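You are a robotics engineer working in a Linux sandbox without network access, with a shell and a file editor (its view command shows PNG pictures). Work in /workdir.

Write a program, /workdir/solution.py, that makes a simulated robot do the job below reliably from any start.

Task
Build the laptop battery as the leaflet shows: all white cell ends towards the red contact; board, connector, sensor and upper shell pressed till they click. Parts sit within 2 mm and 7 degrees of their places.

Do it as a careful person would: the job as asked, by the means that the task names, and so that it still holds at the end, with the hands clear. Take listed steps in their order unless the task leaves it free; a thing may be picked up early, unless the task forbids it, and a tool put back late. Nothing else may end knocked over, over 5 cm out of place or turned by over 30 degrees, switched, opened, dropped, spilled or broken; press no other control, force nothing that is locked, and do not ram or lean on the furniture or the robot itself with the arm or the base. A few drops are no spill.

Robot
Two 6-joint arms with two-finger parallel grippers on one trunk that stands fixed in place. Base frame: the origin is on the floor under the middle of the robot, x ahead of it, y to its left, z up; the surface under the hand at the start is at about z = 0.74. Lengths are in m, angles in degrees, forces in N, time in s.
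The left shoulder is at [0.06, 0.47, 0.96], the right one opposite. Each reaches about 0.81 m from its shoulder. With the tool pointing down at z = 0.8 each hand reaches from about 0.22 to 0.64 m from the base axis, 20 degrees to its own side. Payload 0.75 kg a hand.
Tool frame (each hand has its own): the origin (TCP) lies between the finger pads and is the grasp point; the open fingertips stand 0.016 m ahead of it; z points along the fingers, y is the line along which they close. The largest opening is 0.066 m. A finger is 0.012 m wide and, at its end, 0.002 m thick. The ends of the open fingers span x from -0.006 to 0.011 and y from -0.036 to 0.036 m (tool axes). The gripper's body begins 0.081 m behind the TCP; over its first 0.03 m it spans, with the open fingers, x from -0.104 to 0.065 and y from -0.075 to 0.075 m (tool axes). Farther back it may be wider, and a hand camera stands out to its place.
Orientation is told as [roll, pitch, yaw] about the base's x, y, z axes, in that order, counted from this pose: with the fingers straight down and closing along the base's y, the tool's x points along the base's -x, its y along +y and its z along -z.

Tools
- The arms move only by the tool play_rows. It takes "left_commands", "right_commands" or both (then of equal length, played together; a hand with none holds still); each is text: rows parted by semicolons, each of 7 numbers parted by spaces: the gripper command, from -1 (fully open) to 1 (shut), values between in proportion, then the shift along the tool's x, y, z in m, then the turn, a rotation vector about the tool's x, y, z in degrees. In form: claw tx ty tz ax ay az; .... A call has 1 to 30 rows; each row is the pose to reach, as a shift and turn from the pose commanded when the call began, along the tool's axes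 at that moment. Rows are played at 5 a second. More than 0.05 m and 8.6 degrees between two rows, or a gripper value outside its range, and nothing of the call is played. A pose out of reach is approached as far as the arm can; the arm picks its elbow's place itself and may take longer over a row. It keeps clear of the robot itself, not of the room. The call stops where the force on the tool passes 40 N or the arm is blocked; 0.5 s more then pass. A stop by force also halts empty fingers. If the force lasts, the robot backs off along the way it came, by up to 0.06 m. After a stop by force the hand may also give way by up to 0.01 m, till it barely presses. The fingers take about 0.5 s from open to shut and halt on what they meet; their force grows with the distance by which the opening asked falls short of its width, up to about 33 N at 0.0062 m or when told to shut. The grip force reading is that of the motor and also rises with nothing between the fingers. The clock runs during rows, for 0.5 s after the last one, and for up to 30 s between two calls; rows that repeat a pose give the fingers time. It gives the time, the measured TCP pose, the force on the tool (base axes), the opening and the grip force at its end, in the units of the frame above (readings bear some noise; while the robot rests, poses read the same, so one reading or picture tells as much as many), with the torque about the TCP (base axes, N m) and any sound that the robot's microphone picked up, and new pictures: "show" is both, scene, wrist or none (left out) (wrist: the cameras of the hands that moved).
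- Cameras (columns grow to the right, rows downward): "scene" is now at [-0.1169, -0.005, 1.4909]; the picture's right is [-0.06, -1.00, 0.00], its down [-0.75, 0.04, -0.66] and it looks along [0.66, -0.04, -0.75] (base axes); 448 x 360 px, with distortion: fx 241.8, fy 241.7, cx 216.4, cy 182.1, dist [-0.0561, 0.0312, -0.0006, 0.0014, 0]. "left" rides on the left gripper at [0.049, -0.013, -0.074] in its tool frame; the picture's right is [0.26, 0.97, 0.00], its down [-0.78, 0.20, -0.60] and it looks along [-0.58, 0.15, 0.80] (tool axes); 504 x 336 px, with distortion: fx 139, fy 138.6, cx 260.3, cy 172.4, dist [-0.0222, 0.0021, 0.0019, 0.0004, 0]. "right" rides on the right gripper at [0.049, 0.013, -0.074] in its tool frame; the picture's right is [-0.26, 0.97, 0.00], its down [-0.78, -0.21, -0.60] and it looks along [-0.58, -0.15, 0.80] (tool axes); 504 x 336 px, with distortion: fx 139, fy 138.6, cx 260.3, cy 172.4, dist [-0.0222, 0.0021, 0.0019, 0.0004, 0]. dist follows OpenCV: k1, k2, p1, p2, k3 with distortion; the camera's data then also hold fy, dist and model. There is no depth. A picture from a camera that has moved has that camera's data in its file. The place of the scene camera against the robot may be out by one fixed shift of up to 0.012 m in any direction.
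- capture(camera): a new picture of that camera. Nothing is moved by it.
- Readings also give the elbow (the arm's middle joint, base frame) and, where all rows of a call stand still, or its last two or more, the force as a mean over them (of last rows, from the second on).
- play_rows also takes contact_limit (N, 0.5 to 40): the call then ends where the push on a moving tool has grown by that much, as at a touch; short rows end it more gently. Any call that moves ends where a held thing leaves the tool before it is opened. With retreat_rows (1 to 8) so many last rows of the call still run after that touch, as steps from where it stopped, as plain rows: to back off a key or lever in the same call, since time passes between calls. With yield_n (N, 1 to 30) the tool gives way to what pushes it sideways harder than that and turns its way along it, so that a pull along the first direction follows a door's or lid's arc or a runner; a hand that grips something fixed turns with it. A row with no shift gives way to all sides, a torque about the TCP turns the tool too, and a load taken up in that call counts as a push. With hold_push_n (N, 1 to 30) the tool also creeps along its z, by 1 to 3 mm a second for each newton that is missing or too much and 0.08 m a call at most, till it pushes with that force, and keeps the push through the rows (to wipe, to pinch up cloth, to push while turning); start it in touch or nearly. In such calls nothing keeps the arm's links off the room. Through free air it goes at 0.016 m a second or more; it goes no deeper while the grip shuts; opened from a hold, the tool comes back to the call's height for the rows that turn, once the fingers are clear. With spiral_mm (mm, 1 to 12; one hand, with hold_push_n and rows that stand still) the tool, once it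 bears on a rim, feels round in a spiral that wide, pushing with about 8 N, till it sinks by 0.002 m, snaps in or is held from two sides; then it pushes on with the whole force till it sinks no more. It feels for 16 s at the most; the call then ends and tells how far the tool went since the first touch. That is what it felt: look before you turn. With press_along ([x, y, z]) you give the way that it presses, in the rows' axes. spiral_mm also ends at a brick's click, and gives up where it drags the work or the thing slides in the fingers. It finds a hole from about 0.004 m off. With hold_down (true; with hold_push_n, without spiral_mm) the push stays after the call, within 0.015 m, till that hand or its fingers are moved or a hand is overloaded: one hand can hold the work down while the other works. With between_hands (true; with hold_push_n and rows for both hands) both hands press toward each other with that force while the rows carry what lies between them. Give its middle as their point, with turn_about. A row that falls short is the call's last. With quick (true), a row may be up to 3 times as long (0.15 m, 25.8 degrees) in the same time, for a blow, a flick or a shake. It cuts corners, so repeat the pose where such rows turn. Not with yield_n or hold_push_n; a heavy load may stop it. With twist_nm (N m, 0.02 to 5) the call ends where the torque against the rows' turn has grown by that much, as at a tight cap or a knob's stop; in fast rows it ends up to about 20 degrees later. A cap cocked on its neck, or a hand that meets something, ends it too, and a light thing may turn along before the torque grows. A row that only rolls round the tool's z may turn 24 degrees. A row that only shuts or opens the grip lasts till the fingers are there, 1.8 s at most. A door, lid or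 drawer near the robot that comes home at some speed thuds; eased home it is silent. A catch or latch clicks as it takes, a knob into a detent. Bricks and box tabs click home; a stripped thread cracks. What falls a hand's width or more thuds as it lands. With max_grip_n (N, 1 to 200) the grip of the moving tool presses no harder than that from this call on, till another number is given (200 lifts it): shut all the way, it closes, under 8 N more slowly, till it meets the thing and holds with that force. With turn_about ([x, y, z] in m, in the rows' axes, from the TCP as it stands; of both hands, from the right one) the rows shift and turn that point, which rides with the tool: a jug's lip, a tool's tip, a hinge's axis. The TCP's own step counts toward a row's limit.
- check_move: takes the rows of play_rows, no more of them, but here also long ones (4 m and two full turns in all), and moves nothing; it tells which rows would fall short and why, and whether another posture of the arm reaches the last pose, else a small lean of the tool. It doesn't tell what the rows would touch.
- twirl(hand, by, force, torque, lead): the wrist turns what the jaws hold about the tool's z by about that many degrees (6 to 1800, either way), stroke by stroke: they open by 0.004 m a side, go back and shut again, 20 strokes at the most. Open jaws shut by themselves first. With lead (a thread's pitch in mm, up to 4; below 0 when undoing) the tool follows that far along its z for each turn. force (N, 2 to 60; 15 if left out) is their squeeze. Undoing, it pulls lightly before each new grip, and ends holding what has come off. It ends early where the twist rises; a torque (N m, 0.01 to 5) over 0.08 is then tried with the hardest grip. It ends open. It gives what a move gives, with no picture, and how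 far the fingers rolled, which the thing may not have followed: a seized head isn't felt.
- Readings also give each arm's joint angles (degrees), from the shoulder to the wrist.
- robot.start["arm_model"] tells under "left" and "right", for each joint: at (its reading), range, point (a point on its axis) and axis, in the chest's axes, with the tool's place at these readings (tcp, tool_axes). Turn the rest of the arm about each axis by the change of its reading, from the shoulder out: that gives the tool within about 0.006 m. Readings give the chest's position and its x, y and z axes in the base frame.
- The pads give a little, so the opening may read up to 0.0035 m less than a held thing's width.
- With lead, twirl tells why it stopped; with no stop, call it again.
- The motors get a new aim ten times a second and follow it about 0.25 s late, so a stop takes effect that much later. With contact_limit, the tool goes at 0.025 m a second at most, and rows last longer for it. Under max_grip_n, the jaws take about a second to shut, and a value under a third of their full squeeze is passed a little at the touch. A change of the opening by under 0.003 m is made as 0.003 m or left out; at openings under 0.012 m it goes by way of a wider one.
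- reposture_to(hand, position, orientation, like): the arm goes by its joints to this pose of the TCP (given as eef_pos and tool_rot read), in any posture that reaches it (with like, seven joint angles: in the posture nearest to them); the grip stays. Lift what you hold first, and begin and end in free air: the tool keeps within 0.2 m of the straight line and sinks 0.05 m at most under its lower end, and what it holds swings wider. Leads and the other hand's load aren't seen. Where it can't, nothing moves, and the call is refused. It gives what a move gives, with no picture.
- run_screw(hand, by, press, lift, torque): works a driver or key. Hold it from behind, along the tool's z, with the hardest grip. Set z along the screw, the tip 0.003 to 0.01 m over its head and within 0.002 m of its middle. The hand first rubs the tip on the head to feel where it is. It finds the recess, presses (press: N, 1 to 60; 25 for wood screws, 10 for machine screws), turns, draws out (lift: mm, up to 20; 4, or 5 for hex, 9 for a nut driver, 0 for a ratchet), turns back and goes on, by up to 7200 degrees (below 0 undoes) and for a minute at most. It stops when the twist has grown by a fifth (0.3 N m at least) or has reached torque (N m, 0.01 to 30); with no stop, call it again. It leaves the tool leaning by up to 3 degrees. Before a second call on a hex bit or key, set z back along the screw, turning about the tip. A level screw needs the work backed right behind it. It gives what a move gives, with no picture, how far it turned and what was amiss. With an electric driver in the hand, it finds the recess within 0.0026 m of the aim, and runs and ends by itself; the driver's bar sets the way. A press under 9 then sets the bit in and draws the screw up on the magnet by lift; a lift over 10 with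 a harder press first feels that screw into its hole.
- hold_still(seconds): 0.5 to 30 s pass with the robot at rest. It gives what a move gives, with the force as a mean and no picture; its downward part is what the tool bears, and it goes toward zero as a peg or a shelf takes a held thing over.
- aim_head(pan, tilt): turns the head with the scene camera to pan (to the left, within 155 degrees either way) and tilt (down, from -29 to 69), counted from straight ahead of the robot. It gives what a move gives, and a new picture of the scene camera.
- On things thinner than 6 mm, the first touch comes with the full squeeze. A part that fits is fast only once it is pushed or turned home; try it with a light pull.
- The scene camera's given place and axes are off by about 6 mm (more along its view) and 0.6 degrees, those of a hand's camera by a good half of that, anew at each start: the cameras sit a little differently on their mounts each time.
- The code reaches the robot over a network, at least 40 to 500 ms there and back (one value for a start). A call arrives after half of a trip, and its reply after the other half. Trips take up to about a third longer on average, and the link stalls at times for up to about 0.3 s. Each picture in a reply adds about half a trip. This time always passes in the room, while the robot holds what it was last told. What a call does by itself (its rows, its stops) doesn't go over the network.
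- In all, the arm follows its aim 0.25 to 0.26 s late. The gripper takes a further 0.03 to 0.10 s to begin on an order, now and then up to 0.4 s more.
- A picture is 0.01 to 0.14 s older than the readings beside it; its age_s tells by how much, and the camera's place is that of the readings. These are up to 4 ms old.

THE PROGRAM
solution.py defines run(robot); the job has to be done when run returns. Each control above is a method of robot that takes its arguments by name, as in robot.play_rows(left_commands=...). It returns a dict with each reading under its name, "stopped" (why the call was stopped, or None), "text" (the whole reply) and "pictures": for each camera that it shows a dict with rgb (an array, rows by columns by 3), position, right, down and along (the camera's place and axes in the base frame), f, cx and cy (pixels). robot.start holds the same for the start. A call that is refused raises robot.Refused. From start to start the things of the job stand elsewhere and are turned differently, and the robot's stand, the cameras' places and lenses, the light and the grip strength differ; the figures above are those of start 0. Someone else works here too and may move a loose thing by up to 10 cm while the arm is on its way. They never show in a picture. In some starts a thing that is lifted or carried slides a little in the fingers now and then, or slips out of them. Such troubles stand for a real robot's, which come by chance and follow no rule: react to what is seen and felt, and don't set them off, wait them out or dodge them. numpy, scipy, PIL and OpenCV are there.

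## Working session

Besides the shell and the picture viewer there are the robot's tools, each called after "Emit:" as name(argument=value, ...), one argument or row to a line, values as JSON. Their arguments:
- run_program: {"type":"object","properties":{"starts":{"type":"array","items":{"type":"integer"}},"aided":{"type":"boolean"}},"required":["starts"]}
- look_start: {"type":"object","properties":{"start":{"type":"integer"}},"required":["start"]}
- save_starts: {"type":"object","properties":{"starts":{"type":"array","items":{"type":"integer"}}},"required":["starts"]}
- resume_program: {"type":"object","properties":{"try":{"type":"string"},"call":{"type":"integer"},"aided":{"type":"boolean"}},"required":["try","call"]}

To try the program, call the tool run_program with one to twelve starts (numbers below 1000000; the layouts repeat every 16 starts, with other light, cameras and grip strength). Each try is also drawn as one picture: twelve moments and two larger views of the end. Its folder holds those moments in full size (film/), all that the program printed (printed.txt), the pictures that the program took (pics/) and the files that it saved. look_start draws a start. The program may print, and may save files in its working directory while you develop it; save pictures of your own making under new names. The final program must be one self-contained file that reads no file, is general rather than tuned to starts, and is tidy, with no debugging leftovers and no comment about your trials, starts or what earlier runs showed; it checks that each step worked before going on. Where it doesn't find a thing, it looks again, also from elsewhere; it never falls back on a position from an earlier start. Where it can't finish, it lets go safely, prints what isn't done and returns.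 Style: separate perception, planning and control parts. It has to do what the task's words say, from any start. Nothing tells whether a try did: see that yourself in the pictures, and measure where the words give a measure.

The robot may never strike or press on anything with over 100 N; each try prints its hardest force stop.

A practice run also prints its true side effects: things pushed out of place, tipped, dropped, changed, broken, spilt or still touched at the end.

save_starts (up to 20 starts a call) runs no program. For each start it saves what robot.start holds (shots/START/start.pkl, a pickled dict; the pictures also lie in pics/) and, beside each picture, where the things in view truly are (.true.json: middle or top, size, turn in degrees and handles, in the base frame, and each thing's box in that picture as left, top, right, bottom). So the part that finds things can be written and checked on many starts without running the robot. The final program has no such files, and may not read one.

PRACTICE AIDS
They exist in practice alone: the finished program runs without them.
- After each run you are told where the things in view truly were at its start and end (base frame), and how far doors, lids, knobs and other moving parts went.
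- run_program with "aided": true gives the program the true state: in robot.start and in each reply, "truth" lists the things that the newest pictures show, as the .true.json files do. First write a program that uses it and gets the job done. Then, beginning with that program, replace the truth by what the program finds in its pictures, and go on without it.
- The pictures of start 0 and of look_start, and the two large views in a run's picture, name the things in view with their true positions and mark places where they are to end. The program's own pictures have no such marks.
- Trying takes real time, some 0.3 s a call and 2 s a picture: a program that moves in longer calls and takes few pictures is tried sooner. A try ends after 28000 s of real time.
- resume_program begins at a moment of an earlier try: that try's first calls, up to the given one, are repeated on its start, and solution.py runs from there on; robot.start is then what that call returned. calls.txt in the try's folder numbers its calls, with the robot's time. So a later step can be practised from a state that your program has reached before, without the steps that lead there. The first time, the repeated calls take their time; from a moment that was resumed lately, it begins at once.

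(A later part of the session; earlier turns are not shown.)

```bash
cd /workdir && cat src/a_geom.py src/b_models.py
```

```text
import collections
import functools
import itertools
import re

import cv2
import numpy as np
from scipy import sparse
from scipy.sparse.linalg import splu
from scipy.spatial import ConvexHull
from scipy.spatial.transform import Rotation

# ======================================================================================
# Geometry. Lengths are in mm, angles in degrees, poses are 4 x 4 matrices.
# ======================================================================================

X, Y, Z = np.eye(3)
TABLE_Z = 740.0


def unit(v):
    return np.asarray(v, float) / np.linalg.norm(v)


def pose(R=np.eye(3), t=(0, 0, 0)):
    T = np.eye(4)
    T[:3, :3], T[:3, 3] = R, t
    return T


def shift(*t):
    return pose(t=t[0] if len(t) == 1 else t)


def turn(axis, angle=1.0):
    return pose(cv2.Rodrigues(np.radians(np.asarray(axis, float) * angle))[0])


def inv(T):
    return np.linalg.inv(T)


def apply(T, points):
    """Points moved by a pose, or by each of a stack of poses."""
    offset = T[:3, 3] if T.ndim == 2 else T[..., None, :3, 3]
    return np.asarray(points, float) @ np.swapaxes(T[..., :3, :3], -1, -2) + offset


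def from_vector(v):
    """The pose for a shift and a rotation vector."""
    return shift(v[:3]) @ turn(v[3:])


def to_vector(T):
    return np.r_[T[:3, 3], Rotation.from_matrix(T[:3, :3]).as_rotvec(degrees=True)]


def about(frame, v):
    """The motion v, told in the given frame, as a motion of the frame's parent."""
    return frame @ from_vector(v) @ inv(frame)


def distance(A, B):
    """How far two poses lie apart, in mm and degrees."""
    v = to_vector(inv(A) @ B)
    return np.linalg.norm(v[:3]), np.linalg.norm(v[3:])


def between(A, B, step=30.0, angle=6.0):
    """Poses along the straight way from A to B, without A."""
    v = to_vector(inv(A) @ B)
    count = int(max(np.linalg.norm(v[:3]) / step, np.linalg.norm(v[3:]) / angle)) + 1
    return [A @ from_vector(v * k / count) for k in range(1, count + 1)]


def swing(a, b):
    """The least turn that takes direction a to direction b."""
    axis = np.cross(a, b)
    return turn(axis / (np.linalg.norm(axis) + 1e-12), np.degrees(np.arctan2(np.linalg.norm(axis), a @ b)))


def heading(v):
    return np.degrees(np.arctan2(v[1], v[0]))


def wrap(angle):
    return (angle + 180.0) % 360.0 - 180.0


class Shape:
    """Coloured convex solids and the edges that they show in a picture."""

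    CORNERS = np.array(list(itertools.product((0, 1), repeat=3)))
    BOX_EDGES = np.array([(a, a | b) for a in range(8) for b in (1, 2, 4) if not a & b])

    def __init__(self):
        self.planes, self.colours, self.corners = [], [], []
        self.edges = np.zeros((0, 2, 3))

    def box(self, x, y, z, colour, edges=True):
        span = np.sort(np.array([x, y, z], float))
        corners = span[np.arange(3), self.CORNERS]
        self.planes.append(np.c_[np.r_[np.eye(3), -np.eye(3)], np.r_[-span[:, 1], span[:, 0]]])
        self.colours.append(colour)
        self.corners.append(corners)
        return self.lines(corners[self.BOX_EDGES]) if edges else self

    def hull(self, points, colour):
        self.planes.append(np.unique(ConvexHull(points).equations.round(4), axis=0))
        self.colours.append(colour)
        self.corners.append(np.array(points, float))
        return self

    def patch(self, x, y, z, colour):
        """A flat mark on a face; the span across the face is a single number."""
        spans = [np.array(s, float) if np.ndim(s) else s + np.array([-0.01, 0.01]) for s in (x, y, z)]
        edges = Shape().box(*spans, colour).edges
        flat = [np.ndim(s) for s in (x, y, z)].index(0)
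        return self.box(*spans, colour, False).lines(edges[(edges[:, :, flat] == spans[flat][0]).all(1)])

    def lines(self, edges):
        self.edges = np.concatenate([self.edges, np.asarray(edges, float)])
        return self

    def radius(self):
        return np.linalg.norm(np.concatenate(self.corners), axis=1).max()

    def outline(self, eye):
        """The edges for an eye at that place."""
        return self.edges

    def clearance(self, points):
        """At least how far points lie outside the solids."""
        return np.min([(points @ planes[:, :3].T + planes[:, 3]).max(-1) for planes in self.planes], 0)

    def cast(self, eye, rays, shrink=0.0):
        """Where each ray first enters a solid (in ray lengths), its colour and its normal."""
        first = np.full(len(rays), np.inf)
        colour, normal = np.zeros((2, len(rays), 3))
        for planes, tone in zip(self.planes, self.colours):
            slope = rays @ planes[:, :3].T
            slope[slope == 0] = 1e-9
            t = -(planes[:, :3] @ eye + planes[:, 3] + shrink) / slope
            entry = np.where(slope < 0, t, -np.inf)
            near = entry.max(1)
            hit = (near < np.where(slope > 0, t, np.inf).min(1)) & (near > 0) & (near < first)
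            first[hit], colour[hit] = near[hit], tone
            normal[hit] = planes[entry[hit].argmax(1), :3]
        return first, colour, normal


class Rod(Shape):
    """A round bar along y, in lengths of different colours."""

    SIDES = 24

    def __init__(self, radius, ends, colours):
        super().__init__()
        angles = np.arange(self.SIDES) * 2 * np.pi / self.SIDES
        ring = 1.005 * radius * np.c_[np.cos(angles), np.zeros(self.SIDES), np.sin(angles)]
        self.rings = [ring + y * Y for y in ends]
        for first, second, colour in zip(self.rings, self.rings[1:], colours):
            self.hull(np.r_[first, second], colour)
        for ring in self.rings:
            self.lines(np.stack([ring, np.roll(ring, 1, 0)], 1))

    def outline(self, eye):
        across = self.rings[0][:, ::2] - eye[::2]
        bearing = (across[:, 0] * eye[2] - across[:, 1] * eye[0]) / np.linalg.norm(across, axis=1)
        return np.r_[self.edges, [(first[k], second[k]) for k in (bearing.argmin(), bearing.argmax())
                                  for first, second in zip(self.rings, self.rings[1:])]]
# ======================================================================================
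# What the things look like. Every part has its origin in its middle and, when it is in
# place, the axes of the base frame. Tones are told against a table of TABLE_TONE.
# ======================================================================================

TABLE_TONE = np.array([130.0, 130.0, 130.0])
GREY, DARK, BLACK, METAL = (122, 121, 121), (58, 58, 58), (45, 44, 43), (200, 196, 190)
RED, WHITE, LABEL, PINK = (190, 72, 68), (222, 217, 206), (230, 230, 225), (185, 125, 140)
YELLOW, BLUE, ORANGE, GREEN = (205, 177, 55), (75, 115, 192), (225, 132, 65), (68, 156, 91)


def finger_shape(side):
    """One finger of a shut gripper in the tool frame; its inner face is toed in."""
    def inner(x, z):
        return x, side * (0.1 + 0.102 * (16 - z)), z

    def outer(x, z):
        return x, side * (1.5 + 0.44 * (16 - max(z, -38))), z

    face = [(7.8, 16), (-2.1, 16), (-24.6, -45), (18.1, -38)]
    loop = [(19 + 6.8 * np.cos(a), -51.5 + 6.8 * np.sin(a)) for a in np.radians([-90, -60, -30, 0, 25, 50])]
    shape = Shape().box((-19, 17.3), (side * 6.8, side * 24.5), (-85, -57), BLACK, False)
    for corners in (face + [(-25.6, -57), (18.1, -57)], loop + [face[3], (0, -57)]):
        shape.hull([f(*corner) for corner in corners for f in (inner, outer)], BLACK)
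    return shape.lines([(inner(*face[0]), inner(*face[1])), (inner(*face[1]), inner(*face[2])),
                        (inner(*face[0]), inner(*face[3])), (outer(*face[0]), outer(*face[3])),
                        (inner(*face[0]), outer(*face[0])), (inner(1, -0.8), inner(-17.6, -53.7)),
                        (inner(1, -0.8), inner(9, -42))])


OPEN = 66.0
DOWN = np.diag([-1.0, 1, -1, 1])
TIP = shift(3, 0, 16)
FINGERS = {side: finger_shape(side) for side in (-1, 1)}


def fingers(tool, gap):
    return [(shape, tool @ shift(0, side * gap / 2, 0)) for side, shape in FINGERS.items()]


def grey(tone):
    return tone, tone, tone


def shell_shape():
    """The lower shell; its origin is on the table under its middle."""
    shape = Shape().box((-28, 15.75), (-112, 112), (0, 2.05), grey(108), False)
    shape.box((15.75, 28), (-112, 112), (0, 2.05), grey(52), False)
    shape.box((28, 34), (-112, 112), (-1, 0), grey(75), False)
    for k in (-1, 1):
        shape.box((k * 26.65, k * 28), (-112, 112), (0, 9), grey(105), False)
        shape.box((-28, 28), (k * 110.65, k * 112), (0, 9), grey(105), False)
        shape.box((k * 25, k * 26.65), (-110.65, 110.65), (0, 11.1), grey(112), False)
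        shape.box((-26.65, 26.65), (k * 109.1, k * 110.65), (0, 11.1), grey(112), False)
        shape.box((-25, 15.75), (k * 107.55, k * 109.1), (2.05, 8.25), DARK if k > 0 else RED)
    for x, y, z in (28, 112, (0, 9)), (26.65, 110.65, (9, 11.1)), (25, 109.1, (2.05, 11.1)):
        shape.lines(Shape().box((-x, x), (-y, y), z, GREY).edges)
    shape.box((15.75, 18), (-109.1, 109.1), (2.05, 11), GREY)
    for y in (-102.2, -99.45), (-82.75, -79.95), (-75.15, -72.4), (-37.7, -34), (-2.1, 0.6), (101.45, 104.2):
        shape.box((18, 25), y, (2.05, 9.7), grey(110))
    for y in (-70, 0, 70):
        shape.box((-6.1, -3.1), (y - 32.65, y + 32.65), (2.05, 10.5), grey(135))
        for k, x in itertools.product((-1, 1), ((-25, -23.2), (13.95, 15.75))):
            shape.box(x, (y + k * 32.65, y + k * 31.1), (2.05, 4), grey(70))
    return shape


def nest_shape():
    shape = Shape().box((34.15, 39.55), (-113, 113), (0, 4.25), METAL)
    for k in (-1, 1):
        for x in (-34.15, 34.15), (34.15, 39.55):
            shape.box(x, (k * 113, k * 128), (0, 4.25), METAL)
        for x in (-34.15, -28.87), (28.87, 34.15):
            shape.box(x, (k * 96.3, k * 113), (0, 4.25), METAL)
    return shape


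SHELL, NEST = shell_shape(), nest_shape()
SHELL_SOLID = Shape().box((-28, 28), (-112, 112), (0, 11.1), GREY).box((-34, 39.5), (-128, 128), (0, 4.25), GREY)
FLOOR, RIM, REST_HEIGHT = 2.05, 11.1, 6.0


UPRIGHT, FACE_UP, FACE_DOWN = np.eye(4), turn(Y, 90), turn(Y, -90)


def turned(rest, step=180):
    return [turn(Z, angle) @ rest for angle in range(0, 360, step)]


class Kind:
    """A kind of part.
    places: where it goes in the lower shell (x, y, turn).
    mark: what shows of it from afar: a colour, and the middle, height, width and length of a patch.
    rests, falls: how it lies along that patch when laid out, and how else after a fall.
    alike: turns that change nothing. twins: turns that change only its looks.
    mouth, tilt: how high over its seat it meets its neighbours, and how steeply it is led in."""

    def __init__(self, name, shape, half, places, mark, rests, falls=(), alike=(UPRIGHT,), twins=(),
                 mouth=7.65, tilt=10.0, clicks=True, base=FLOOR):
        self.name, self.shape, self.half = name, shape, np.array(half, float)
        self.places = [shift(x, y, base + half[2]) @ turn(Z, angle) for x, y, angle in places]
        self.mark, self.rests, self.falls = mark, rests, list(falls)
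        self.alike, self.twins = np.array(alike), np.array([UPRIGHT, *twins])
        self.mouth, self.tilt, self.clicks = mouth, tilt, clicks
        self.cloud = self.half * np.array(list(itertools.product((-1, 1), np.linspace(-1, 1, 3 + int(half[1] / 8)), (-1, 1))))
        self.solid = Shape().hull(np.concatenate(shape.corners), GREY)


def contact(name, colour, places):
    shape = Shape().box((-2, 2), (-20, 20), (-9, 9), colour)
    for k in (-1, 1):
        shape.patch(2 * k, (-16.8, 16.8), (-6.8, 5.3), 0.4 * np.array(colour) + 85)
    return Kind(name, shape, (2, 20, 9), [(-4.6, y, 90) for y in places], (colour, (0, 0, 0), 22, 6, 40),
                [UPRIGHT], turned(FACE_UP), turned(UPRIGHT), mouth=RIM - FLOOR, clicks=False)


def board_shape():
    shape = Shape().box((-2, 2), (-50, 50), (-4.5, 9), YELLOW).box((-3, 3), (-50, 50), (-9, -4.5), grey(68))
    for y in (-32, 0, 32):
        shape.patch(-2, (y - 7, y + 7), (-2.7, 5.8), grey(78))
    return shape


PIN_PITCH = 4.1


def connector_shape():
    shape = Shape().box((-3, 3), (-17, 17), (-12, 12), BLUE)
    for y in PIN_PITCH * np.arange(-3, 4):
        shape.box((-2, 2), (y - 0.8, y + 0.8), (12, 12.02), (200, 180, 130), False)
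    return shape


def sensor_shape():
    return Shape().box((-3, 3), (-8, 8), (-9, 9), ORANGE).patch(-3, (-4.9, 4.9), (-2.4, 5.6), (190, 185, 180))


def lid_shape():
    shape = Shape().box((-28, 28), (-112, 112), (-7.5, 7.5), grey(114))
    return shape.patch((-20.05, 14.15), (-25.4, 95.15), 7.5, LABEL).patch((17.8, 25.3), (-72.4, -37.7), 7.5, BLACK)


MINUS = contact("minus contact", grey(50), [105])
BRIDGE = contact("bridge contact", WHITE, [35, -35])
PLUS = contact("plus contact", RED, [-105])
BOARD = Kind("control board", board_shape(), (2, 50, 9), [(21.5, 51.0, 0)], (YELLOW, (0, 0, 2), 7, 14, 100),
             turned(FACE_UP), turned(FACE_DOWN), twins=[turn(X, 180)], tilt=3.5)
CONNECTOR = Kind("connector", connector_shape(), (3, 17, 12), [(21.5, -55.05, 0)], (BLUE, (0, 0, 0), 7, 24, 34),
                 turned(FACE_UP), twins=[turn(X, 180)])
SENSOR = Kind("heat sensor", sensor_shape(), (3, 8, 9), [(21.5, -91.1, 0)], (ORANGE, (0, 0, 0), 7, 18, 18),
              turned(FACE_UP, 90), turned(FACE_DOWN, 90)[:2], twins=[turn(X, a) for a in (90, 180, 270)], tilt=17.0)
CELL = Kind("battery cell", Rod(9, (-32.5, -23.7, 32.5), (WHITE, GREEN)), (9, 32.5, 9),
            [(x, y, 0) for x in (6.35, -15.55) for y in (70, 0, -70)], (GREEN, (0, 4.4, 0), 11, 18, 56),
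            turned(UPRIGHT), alike=[turn(Y, angle) for angle in range(0, 360, 10)], twins=[turn(Z, 180)],
            mouth=18.0, tilt=8.0, clicks=False)
LID = Kind("upper battery shell", lid_shape(), (28, 112, 7.5), [(0, 0, 0)], (LABEL, (-3, 35, 7.5), 15, 34, 120),
           turned(UPRIGHT), twins=[turn(Z, 180)], mouth=17.0, tilt=0.7, base=9.0)
CONTACTS = MINUS, BRIDGE, PLUS
KINDS = *CONTACTS, BOARD, CONNECTOR, SENSOR, CELL, LID
```

```bash
cd /workdir && cat src/c_fit.py src/d_detect.py
```

```text
# ======================================================================================
# Perception: pictures, and the fitting of shapes to their edges
# ======================================================================================

class View:
    """One picture with its lens and the believed pose of its camera."""

    BLUR = 0.6

    def __init__(self, picture, gain=1.0):
        self.lens = np.array([[picture["f"], 0, picture["cx"]],
                              [0, picture["fy"], picture["cy"]], [0, 0, 1]])
        self.dist = np.array(picture["dist"], float)
        axes = np.array([picture["right"], picture["down"], picture["along"]], float).T
        self.told = pose(Rotation.from_matrix(axes).as_matrix(),
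                         1000 * np.array(picture["position"]))
        self.pose = self.told.copy()
        self.rgb = np.asarray(picture["rgb"], np.float32) * np.float32(gain)
        self.height, self.width = self.rgb.shape[:2]
        self.arm = self.q = self.tool = self.gap = None

    def pixels(self, points):
        """Pixels of points that are given in the camera's frame."""
        depth = np.maximum(points[..., 2], 1.0)
        x, y = points[..., 0] / depth, points[..., 1] / depth
        k1, k2, p1, p2, k3 = self.dist
        r2 = np.minimum(x * x + y * y, 9.0)
        gain = 1 + r2 * (k1 + r2 * (k2 + r2 * k3))
        u = x * gain + 2 * p1 * x * y + p2 * (r2 + 2 * x * x)
        v = y * gain + p1 * (r2 + 2 * y * y) + 2 * p2 * x * y
        return np.stack([u, v], -1) * self.lens.diagonal()[:2] + self.lens[:2, 2]

    def project(self, points):
        return self.pixels(apply(inv(self.pose), points))

    def rays(self, pixels):
        """Directions, in the base frame, in which pixels look."""
        flat = cv2.undistortPointsIter(np.array(pixels, float).reshape(-1, 1, 2), self.lens,
                                       self.dist, None, None, (3, 20, 1e-6)).reshape(-1, 2)
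        return np.c_[flat, np.ones(len(flat))] @ self.pose[:3, :3].T

    def on_level(self, pixels, z):
        rays, eye = self.rays(pixels), self.pose[:3, 3]
        return eye + rays * ((z - eye[2]) / rays[:, 2:])

    def inside(self, pixels, margin=3):
        return ((pixels > margin) & (pixels < np.array([self.width, self.height]) - 1 - margin)).all(-1)

    @property
    def hand(self):
        """The fingers that stand in the picture."""
        return [] if self.tool is None else fingers(self.tool, self.gap)

    @functools.lru_cache(maxsize=8)
    def slopes(self, smooth):
        """The picture's gradient (rows, columns, direction, colour), a pixel weight that
        evens out strong and faint edges, and the local brightness."""
        soft = cv2.GaussianBlur(self.rgb, (0, 0), smooth)
        slope = np.stack(np.gradient(soft, axis=(1, 0)), 2)
        step = np.sqrt((slope ** 2).sum((2, 3))) * np.float32(2.5 * self.width_of_edge(smooth))
        step = cv2.GaussianBlur(cv2.dilate(step, np.ones((5, 5))), (0, 0), 1.5)
        return slope, 1 / (step + 25), cv2.GaussianBlur(self.rgb.mean(2), (0, 0), 3)

    def width_of_edge(self, smooth):
        return np.sqrt(self.BLUR ** 2 + smooth ** 2 + 1 / 3)


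def cast(bodies, eye, rays, shrink=0.0):
    """Depth and shaded colour of what rays meet among (shape, pose) pairs."""
    first = np.full(len(rays), np.inf)
    colour = np.tile(TABLE_TONE, (len(rays), 1))
    for shape, T in bodies:
        centre = T[:3, 3] - eye
        near = np.flatnonzero(centre @ centre - (rays @ centre) ** 2 / (rays ** 2).sum(1) < shape.radius ** 2)
        if len(near):
            t, tone, normal = shape.cast(-centre @ T[:3, :3], rays[near] @ T[:3, :3], shrink)
            hit = t < first[near]
            first[near[hit]] = t[hit]
            colour[near[hit]] = tone[hit] * (0.6 + 0.4 * np.maximum(normal[hit] @ T[2, :3], 0))[:, None]
    return first, colour


class Outline:
    """Points along the visible edges of some bodies, grouped into short pieces, each with
    the contrast that the bodies' colours let one expect."""

    STEP, PIECE = 1.0, 9

    def __init__(self, view, bodies, others=(), reach=260.0):
        self.view = view
        self.eyes = [apply(inv(T), view.pose[:3, 3]) for _, T in bodies]
        edges = self.edges(bodies)
        probe = view.pixels(edges[:, :1] + np.linspace(0, 1, 9)[:, None] * np.diff(edges, axis=1))
        pace = np.linalg.norm(np.diff(probe, axis=1), axis=2).clip(1e-3, 150)
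        run = np.c_[np.zeros(len(pace)), pace.cumsum(1)]
        count = np.ceil(run[:, -1] / self.STEP).astype(int)
        self.edge = np.repeat(np.arange(len(edges)), count)
        self.along = np.concatenate([np.interp((np.arange(n) + 0.5) / n * r[-1], r, np.linspace(0, 1, 9))
                                     for n, r in zip(count, run)])
        self.part = 1.0 / count[self.edge]
        self.length = run[self.edge, -1] * self.part
        self.piece = self.edge * 1000 + np.concatenate([np.arange(n) * max(1, round(n / self.PIECE)) // n
                                                        for n in count])
        points = self.points(edges)
        self.keep((points[:, 2] > 12) & view.inside(view.pixels(points), 4)
                  & (np.linalg.norm(points, axis=1) < reach))
        eye, scene = view.pose[:3, 3], list(bodies) + list(others)
        rays = apply(view.pose, self.points(edges)) - eye
        self.keep(cast(scene, eye, rays, 0.03)[0] > 1)
        if not len(self.edge):
            self.expected = np.zeros((0, 3))
            return
        pixels, normals = self.locate(edges)
        first, count = np.unique(self.piece, return_index=True, return_counts=True)[1:]
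        middle = first + count // 2
        ahead, behind = (cast(scene, eye, view.rays(pixels[middle] + side * normals[middle]))[1]
                         for side in (0.15, -0.15))
        self.expected = 2 * (ahead - behind) / (ahead + behind).mean(1, keepdims=True)

    def keep(self, chosen):
        self.edge, self.along = self.edge[chosen], self.along[chosen]
        self.part, self.length = self.part[chosen], self.length[chosen]
        self.piece = np.unique(self.piece[chosen], return_inverse=True)[1]

    def edges(self, bodies):
        camera = inv(self.view.pose)
        return np.concatenate([apply(camera @ T, shape.outline(eye))
                               for (shape, T), eye in zip(bodies, self.eyes)])

    def points(self, edges, ahead=0.0):
        t = (self.along + ahead * self.part)[:, None]
        return edges[self.edge, 0] * (1 - t) + edges[self.edge, 1] * t

    def locate(self, edges):
        pixels = self.view.pixels(self.points(edges))
        run = self.view.pixels(self.points(edges, 0.1)) - pixels
        normals = run[:, ::-1] * [1, -1]
        return pixels, normals / (np.linalg.norm(normals, axis=1, keepdims=True) + 1e-12)

    def scores(self, points, normals, chosen, smooth):
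        """From -1 to 1, for each of a stack of placings of the chosen points: how well the
        picture shows the expected contrasts there. Hue counts for more than shade."""
        view = self.view
        slope, weight, _ = view.slopes(smooth)
        wanted = 3 * self.expected - 2 * self.expected.mean(1, keepdims=True)
        wanted = (wanted / (np.linalg.norm(wanted, axis=1, keepdims=True) + 1))[self.piece[chosen]].astype(np.float32)
        at = view.pixels(points).astype(np.float32)
        total = 0.0
        for k in (0, 1):
            seen = cv2.remap(slope[:, :, k] * weight[..., None], at, None, cv2.INTER_LINEAR)
            total += seen.reshape(len(at), -1) @ (wanted * normals[:, k:k + 1]).ravel()
        return total * 2.5 * view.width_of_edge(smooth) / (np.linalg.norm(wanted, axis=1).sum() + 1e-6)

    def agreement(self, bodies, smooth=0.6):
        if len(self.edge) < 10:
            return 0.0
        edges = self.edges(bodies)
        return float(self.scores(self.points(edges)[None], self.locate(edges)[1], slice(None), smooth)[0])

    def linearise(self, place, x, spread):
        """Some of the points, their normals, and how they move for each parameter's spread."""
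        size = np.linalg.norm(self.expected, axis=1)[self.piece]
        chosen = np.flatnonzero(size >= min(0.3, np.median(size)))
        chosen = chosen[::1 + len(chosen) // 400]
        edges = self.edges(place(x))
        points, normals = self.points(edges)[chosen], self.locate(edges)[1][chosen]
        moves = np.stack([self.points(self.edges(place(x + 0.01 * e)))[chosen] - points for e in np.diag(spread)])
        across = ((self.view.pixels(points + moves) - self.view.pixels(points)) * normals).sum(2)
        return chosen, points, normals, 100 * moves, 100 * across

    def equations(self, place, x, smooth):
        """Normal equations for a step of the parameters x of place(x). The picture's gradient
        is explained by blurred edges whose contrasts are solved for along with the step."""
        view, size = self.view, len(x)
        slope, weight, level = view.slopes(smooth)
        pixels, normals = self.locate(self.edges(place(x)))
        moves = np.stack([((view.pixels(self.points(self.edges(place(x + 0.01 * e)))) - pixels) * normals).sum(1)
                          for e in np.eye(size)], 1) * 100
        width = view.width_of_edge(smooth)
        radius = int(np.ceil(2.4 * width))
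        grid = np.array([g for g in itertools.product(range(-radius, radius + 1), repeat=2)
                         if np.hypot(*g) <= radius + 0.5])
        near = np.rint(pixels).astype(int)[:, None] + grid
        offset = near - pixels[:, None]
        bell = np.exp(-(offset ** 2).sum(2) / (2 * width ** 2)) / (2 * np.pi * width ** 2)
        bell *= self.length[:, None] * view.inside(near, 0)
        flank = bell * (offset * normals[:, None]).sum(2) / width ** 2
        cells, row = np.unique(near[..., 1].clip(0, view.height - 1) * view.width
                               + near[..., 0].clip(0, view.width - 1), return_inverse=True)
        row = (2 * row.reshape(bell.shape)[..., None] + [0, 1]).ravel()
        starts = np.arange(len(pixels) + 1) * 2 * len(grid)

        def spread(values):
            return sparse.csc_matrix(((values[..., None] * normals[:, None]).ravel(), row, starts),
                                     (2 * len(cells), len(pixels)))

        member = sparse.csr_matrix((np.ones(len(pixels)), self.piece, np.arange(len(pixels) + 1)))
        drawn, moved = (spread(bell) @ member).tocsr(), spread(flank)
        seen = slope.reshape(-1, 2, 3)[cells].reshape(-1, 3)
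        even = np.repeat(weight.ravel()[cells], 2) * 3.3
        centre = near[:, len(grid) // 2]
        bright = member.T @ level[centre[:, 1].clip(0, view.height - 1),
                                  centre[:, 0].clip(0, view.width - 1)] / np.bincount(self.piece)
        likely = self.expected * bright[:, None]
        firm = 1 / (0.6 * np.linalg.norm(likely, axis=1) + 0.15 * bright + 3) ** 2
        trust = even
        for _ in range(2):
            weighted = sparse.diags(trust) @ drawn
            solver = splu((weighted.T @ weighted + sparse.diags(firm)).tocsc())
            contrast = solver.solve(weighted.T @ (seen * trust[:, None]) + firm[:, None] * likely)
            left = seen - drawn @ contrast
            used, misfit = trust, (left ** 2).sum(1) * even ** 2
            trust = even / np.sqrt(1 + np.repeat(misfit[::2] + misfit[1::2], 2) * width ** 2 / 0.2)
        H, g = np.zeros((size, size)), np.zeros(size)
        for k in range(3):
            J = (moved @ (contrast[self.piece, k:k + 1] * moves)) * used[:, None]
            cross = weighted.T @ J
            H += J.T @ J - cross.T @ solver.solve(cross)
            g += J.T @ (left[:, k] * used)
        return H, g


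class Fit:
    """Fits parameters, which are expected within `spread` of zero, to pictures. A sight is a
    view, a function from the parameters to (shape, pose) pairs, and bodies that may hide them."""

    def __init__(self, sights, spread, x=None, reach=260.0):
        self.sights, self.spread, self.reach = sights, np.asarray(spread, float), reach
        self.x = np.zeros(len(spread)) if x is None else np.array(x, float)
        self.information = np.zeros((len(spread), len(spread)))
        self.agreement = self.length = 0.0

    def outlines(self):
        found = [(Outline(view, place(self.x), others, self.reach), place) for view, place, others in self.sights]
        return [(outline, place) for outline, place in found if len(outline.edge) >= 10]

    def search(self, scales=(3.0, 1.6, 0.8), swarm=1500):
        """Move to the best agreement that a swarm finds as it is narrowed scale by scale."""
        parts = [(outline, *outline.linearise(place, self.x, self.spread)) for outline, place in self.outlines()]
        if not parts:
            return self
        chance, size = np.random.default_rng(len(parts[0][2])), len(self.x)
        across = np.concatenate([part[-1] for part in parts], 1)
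        steps = np.r_[np.zeros((1, size)), chance.normal(size=(swarm, size))]
        for scale in np.repeat(scales, 3):
            score = np.mean([outline.scores(points + np.tensordot(steps, moves, 1), normals, chosen, scale)
                             for outline, chosen, points, normals, moves, _ in parts], 0)
            best = steps[np.argsort(0.002 * ((steps + self.x / self.spread) ** 2).sum(1) - score)[:20]]
            tight = 4 * np.eye(size) + across @ across.T * size / (across.shape[1] * scale ** 2)
            noise = chance.normal(size=(300, size)) @ np.linalg.inv(np.linalg.cholesky(tight))
            steps = np.r_[best, np.repeat(best, 15, 0) + noise]
        self.x = self.x + best[0] * self.spread
        return self

    def refine(self, smoothing=(1.0, 0.6)):
        prior = np.diag(self.spread ** -2.0)
        for smooth in smoothing:
            outlines = self.outlines()
            for _ in range(5 if outlines else 0):
                H, g = map(sum, zip(*(outline.equations(place, self.x, smooth) for outline, place in outlines)))
                step = np.linalg.solve(H + prior, g - prior @ self.x)
                self.x, self.information = self.x + 1.2 * step, H
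                if step @ H @ step < 1.0:
                    break
        self.length = sum(len(outline.edge) for outline, _ in outlines)
        self.agreement = sum(len(outline.edge) * outline.agreement(place(self.x))
                             for outline, place in outlines) / max(self.length, 1)
        return self

    @property
    def covariance(self):
        return np.linalg.inv(self.information + np.diag(self.spread ** -2.0))
# ======================================================================================
# Perception: finding things anywhere on the table
# ======================================================================================

def level(xs, ys, z):
    return np.stack(np.broadcast_arrays(xs[:, None], ys, z), -1)


def sample(view, image, points):
    """What an image that goes with the view holds at a grid of points; zero outside it."""
    points = apply(inv(view.pose), points)
    pixels = np.where(points[..., 2:] > 0.3 * np.abs(points).max(-1, keepdims=True), view.pixels(points), -9)
    return cv2.remap(image, pixels.astype(np.float32), None, cv2.INTER_LINEAR)


def tones(rgb):
    """Two colour ratios and, with less weight, the brightness."""
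    logs = np.log(np.asarray(rgb, np.float32) + 12)
    return np.stack([logs[..., 0] - logs[..., 1], logs[..., 2] - logs[..., 1], 0.8 * logs.mean(-1)], -1)


def nearness(seen, colour):
    """From 0 to 1: how near tones are to a colour, told against the colour of the table."""
    own = tones(colour)
    width = 0.4 * np.linalg.norm(own - tones(TABLE_TONE))
    return np.exp(-((seen - own) ** 2).sum(-1) / (2 * width ** 2)).astype(np.float32)


def table_gain(view, shell):
    """The factors that give the table round the shell its usual colour."""
    colours = sample(view, view.rgb, apply(shell, level(np.arange(-170, 170, 5.0), np.arange(-420, 280, 5.0), 0.0)))
    colours = colours[colours.mean(-1) > 70]
    return TABLE_TONE / np.median(colours, 0) if len(colours) > 300 else np.ones(3)


def likeness(view, body, others=(), slack=0.0):
    """How much a body, shifted by up to `slack` mm, brings the expected tones nearer to the
    picture: as a sum over pixels and as a share. None where too little of it shows."""
    shape, T = body
    corners = apply(inv(view.pose) @ T, np.concatenate(shape.corners))
    pixels = view.pixels(corners)
    if corners[:, 2].min() < 20 or view.inside(pixels).mean() < 0.5:
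        return None
    step = np.ptp(pixels, axis=0).max() // 90 + 1
    pad = int(round(slack * view.lens[0, 0] / corners[:, 2].mean() / step))
    low = np.floor(pixels.min(0) - 4 * step)
    size = np.ceil((pixels.max(0) - low) / step + 4).astype(int)
    grid = low + step * (np.stack(np.meshgrid(*map(np.arange, 2 * size)), -1) / 2 - 0.25)
    rays, eye, fine = view.rays(grid), view.pose[:3, 3], grid.shape[:2]
    (depth, colour), (behind, backdrop) = cast([body], eye, rays), cast(others, eye, rays)
    shown = (depth < behind) & view.inside(grid, 0).ravel()
    if shown.sum() < max(24, 0.3 * np.isfinite(depth).sum()):
        return None
    window = cv2.warpAffine(cv2.GaussianBlur(view.rgb, (0, 0), 0.4 * step) if step > 1 else view.rgb,
                            np.c_[step * np.eye(2), low - step * pad], tuple(size + 2 * pad),
                            flags=cv2.WARP_INVERSE_MAP | cv2.INTER_LINEAR, borderMode=cv2.BORDER_REPLICATE)

    def coarse(values):
        values = cv2.GaussianBlur(np.float32(values).reshape(*fine, -1), (0, 0), 1.5)
        return cv2.resize(values, tuple(size), interpolation=cv2.INTER_AREA)

    near = cv2.dilate(coarse(shown), np.ones((7, 7))) > 0.2
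    bare = near & (coarse(np.isfinite(depth) | np.isfinite(behind)) < 0.05)
    if bare.any():
        backdrop[np.isinf(behind)] = np.median(window[pad:pad + size[1], pad:pad + size[0]][bare], 0)
    with_it, without = (tones(coarse(c))[near] for c in (np.where(shown[:, None], colour, backdrop), backdrop))
    seen = np.lib.stride_tricks.sliding_window_view(tones(window), near.shape + (3,))[:, :, 0]
    seen = seen[:, :, near].reshape(-1, *with_it.shape)
    misfit, plain = (((seen - expected) ** 2).sum((1, 2)) for expected in (with_it, without))
    best = (plain - misfit).argmax()
    return (plain[best] - misfit[best]) * step ** 2, 1 - misfit[best] / plain[best]


def pins_seen(view, T, others):
    """How much a picture speaks for a connector's pins being on the side that its pose says:
    their stripes are looked for on both sides."""
    eye, along, total = view.pose[:3, 3], np.arange(-14, 14.1, 0.5), 0.0
    for side in 1, -1:
        points = apply(T, level(np.array([-1.0, 0, 1]), along, side * CONNECTOR.half[2]))
        facing = side * T[:3, 2] @ unit(eye - points[1].mean(0))
        pixels = view.project(points[1])
        shown = view.inside(pixels) & (cast(others, eye, points[1] - eye)[0] > 1)
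        period = PIN_PITCH * np.linalg.norm(np.diff(pixels, axis=0), axis=1).mean() / 0.5
        if facing > 0.3 and shown.sum() > 24 and period > 3.2:
            colours = np.log(sample(view, view.rgb, points).mean(0)[shown] + 12)
            warmth = colours[:, 0] - colours[:, 2]
            warmth -= np.polyval(np.polyfit(along[shown], warmth, 2), along[shown])
            swing_seen = 2 * abs(warmth @ np.exp(2j * np.pi * along[shown] / PIN_PITCH)) / shown.sum()
            share = swing_seen / (0.3 * np.exp(-16 / period ** 2))
            note("  pins side %d facing %.2f shown %d period %.1f swing %.3f share %.2f" % (side, facing, shown.sum(), period, swing_seen, share))  #dev
            total += side * np.clip(3 * share - 1, -1, 1) * facing * shown.mean() * period
    return total


def find_shell(view):
    """The pose of the lower shell by its looks from above, and how well they match."""
    step, eye = 3.0, view.pose[:3, 3]
    xs, ys = np.arange(180, 820, step), np.arange(-620, 620, step)
    plan = sample(view, view.rgb, level(xs, ys, TABLE_Z + 5))
    patch = level(np.arange(-49, 50, 1.0), np.arange(-139, 140, 1.0), TABLE_Z + 5)
    best = -1.0, None
    for yaw in (0, -6, 6, 180):
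        rays = (patch + 450 * X - eye).reshape(-1, 3)
        T = shift(450, 0, TABLE_Z) @ turn(Z, yaw)
        looks = cast([(SHELL, T), (NEST, T)], eye, rays)[1].reshape(patch.shape).astype(np.float32)
        looks = cv2.resize(cv2.GaussianBlur(looks, (0, 0), 3), None, fx=1 / step, fy=1 / step, interpolation=cv2.INTER_AREA)
        _, score, _, (column, row) = cv2.minMaxLoc(cv2.matchTemplate(plan, looks, cv2.TM_CCOEFF_NORMED))
        if score > best[0]:
            best = score, shift(xs[row] + 48, ys[column] + 138, TABLE_Z) @ turn(Z, yaw)
    return best


class Survey:
    """Wide pictures of the table from many places, taken together."""

    STEP = 2.5
    XS, YS = np.arange(200, 800, STEP), np.arange(-600, 600, STEP)

    def __init__(self, views, known):
        self.views, self.known = views, known
        self.open = [self.open_pixels(view, view.hand + known) for view in views]
        self.tones = [tones(view.rgb) for view in views]
        self.on_rest = cv2.blur(np.float32(self.plan(PINK, level(self.XS, self.YS, TABLE_Z + 6)) > 0.25), (17, 17))

    @staticmethod
    def open_pixels(view, bodies):
        """1 where a picture shows none of the bodies."""
        grid = np.stack(np.meshgrid(np.arange(1, view.width, 3), np.arange(1, view.height, 3)), -1)
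        free = np.isinf(cast(bodies, view.pose[:3, 3], view.rays(grid))[0]).reshape(grid.shape[:2])
        return cv2.resize(cv2.erode(np.float32(free), np.ones((3, 3))), (view.width, view.height))

    def sharpness(self, view, points):
        """Pixels for each square mm of table at these points."""
        rays = points - view.pose[:3, 3]
        return view.lens[0, 0] ** 2 * np.abs(rays[..., 2]) / np.linalg.norm(rays, axis=-1) ** 3

    def plan(self, colour, points):
        """How much the pictures together show a colour at a grid of points."""
        total, weight = 0.0, 0.01
        for view, seen, free in zip(self.views, self.tones, self.open):
            trust = np.minimum(self.sharpness(view, points), 0.15) * sample(view, free, points)
            total, weight = total + trust * sample(view, nearness(seen, colour), points), weight + trust
        return np.float32(total / weight)

    def marks(self, kind, count, remote):
        """The likeliest places of a kind's mark, as poses, and how much each is on a rest."""
        colour, _, height, width, length = kind.mark
        points, half = level(self.XS, self.YS, TABLE_Z + height), np.array([width, length]) / 2
        plan, yaws, scores = self.plan(colour, points), np.arange(0, 180, 6), []
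        span = np.arange(-int(half[1] / self.STEP) - 8, int(half[1] / self.STEP) + 9) * self.STEP
        for yaw in yaws:
            local = apply(turn(Z, -yaw), level(span, span, 0.0))[..., :2]

            def mean(centre, size):
                box = np.clip(0.5 - (np.abs(local - centre) - size).max(-1) / self.STEP, 0, 1)
                return cv2.filter2D(plan, -1, np.float32(box / box.sum()))

            flanks = [mean(side * (half + 7) * axis, np.where(axis, 3, half)) for axis in np.eye(2) for side in (-1, 1)]
            scores.append(mean(0, half) - 0.5 * np.max(flanks, 0) - 0.6 * np.mean(flanks, 0))
        best, yaw = np.max(scores, 0), yaws[np.argmax(scores, 0)]
        best *= np.exp(-3 * remote(points)) * (1 + 3 * self.on_rest * (kind in CONTACTS))
        for _ in range(count):
            cell = np.unravel_index(best.argmax(), best.shape)
            mark = shift(points[cell]) @ turn(Z, yaw[cell])
            yield mark, float(self.on_rest[cell])
            best[(np.abs(apply(inv(mark), points)[..., :2]) < half * (1, 1.5) + (6, 0)).all(-1)] = -1

    def judge(self, kind, mark, rests, ground):
        """The share of the pictures' tones that a part at a mark explains at best, and its pose."""
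        spot = mark[None, None, :3, 3]
        worth = [float((self.sharpness(view, spot) * sample(view, free, spot))[0, 0])
                 for view, free in zip(self.views, self.open)]
        views = [self.views[k] for k in np.argsort(worth)[::-1][:3] if worth[k] > 0]
        best = -1.0, mark
        for rest in rests:
            T = mark @ rest @ shift(np.negative(kind.mark[1]))
            T[2, 3] = TABLE_Z + ground + np.abs(T[2, :3]) @ kind.half
            shares = [likeness(view, (kind.shape, T), view.hand + self.known, 6) for view in views]
            shares = [share[1] for share in shares if share]
            if shares and np.median(shares) > best[0]:
                best = np.median(shares), T
        return best

    def find(self, kind, count, rests, remote):
        """Scores and poses of things that may be parts of a kind; remote(points) lowers the score."""
        for mark, on_rest in self.marks(kind, count, remote):
            share, T = self.judge(kind, mark, rests, REST_HEIGHT * min(1, 2.5 * on_rest))
            yield share + 0.4 * on_rest * (kind in CONTACTS) - remote(mark[:3, 3]), T

    def clutter(self, parts):
        """What else is on the table. Space is free over bare table and where pictures look through
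        it at bare table. That makes thin things too low, and wide ones that hide nothing too high."""
        plain = [(np.abs(seen - tones(TABLE_TONE)) < (0.09, 0.09, 0.2)).all(-1) * free
                 for seen, free in zip(self.tones, self.open)]
        bare = [np.maximum(image, (nearness(seen, PINK) > 0.3) * free)
                for image, seen, free in zip(plain, self.tones, self.open)]

        def share(images, height):
            points = level(Clutter.XS, Clutter.YS, TABLE_Z + height)
            shown, seen = (sum(map(sample, self.views, each, itertools.repeat(points))) for each in (images, self.open))
            return shown / (seen + 0.1)

        known = np.any([shape.clearance(apply(inv(T), level(Clutter.XS, Clutter.YS, T[2, 3]))) < 18
                        for shape, T in parts], 0)
        low = share(bare, 3) > 0.35
        standing, heights = ~low & ~known & (np.cumsum(low, 0) > 2), np.zeros(low.shape, np.float32)
        flat = cv2.erode(np.uint8(standing & (np.cumsum(low[::-1], 0)[::-1] > 12)), np.ones((15, 15)))
        flat = cv2.dilate(flat, np.ones((25, 25))) > 0
        for height in range(15, 120, 15):
            standing &= cv2.erode(share(bare, height), np.ones((3, 3))) < 0.35
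            heights[standing] = 1.5 * height + 10
            standing &= ~flat
        return Clutter(heights, known | (share(plain, 3) > 0.45))


class Clutter:
    """Maps of how high other things may stand on the table, and of how much of it is bare."""

    STEP = 6.0
    XS, YS = np.arange(200, 800, STEP), np.arange(-600, 600, STEP)

    def __init__(self, heights, bare):
        self.heights = cv2.dilate(heights, np.ones((5, 5)))
        for _ in range(8):
            self.heights = np.maximum(self.heights, cv2.dilate(self.heights, np.ones((3, 3))) - 3 * self.STEP)
        self.room = cv2.distanceTransform(np.uint8(bare), cv2.DIST_L2, 3) * self.STEP

    def at(self, image, points):
        cells = np.rint((points[..., :2] - (self.XS[0], self.YS[0])) / self.STEP).astype(int)
        return image[cells[..., 0].clip(0, len(self.XS) - 1), cells[..., 1].clip(0, len(self.YS) - 1)]

    def depth(self, points):
        """How deep each set of points reaches into what may stand there."""
        heights = self.at(self.heights, points)
        return np.where(heights > 0, TABLE_Z + heights - points[..., 2], 0).max(-1).clip(0)
```

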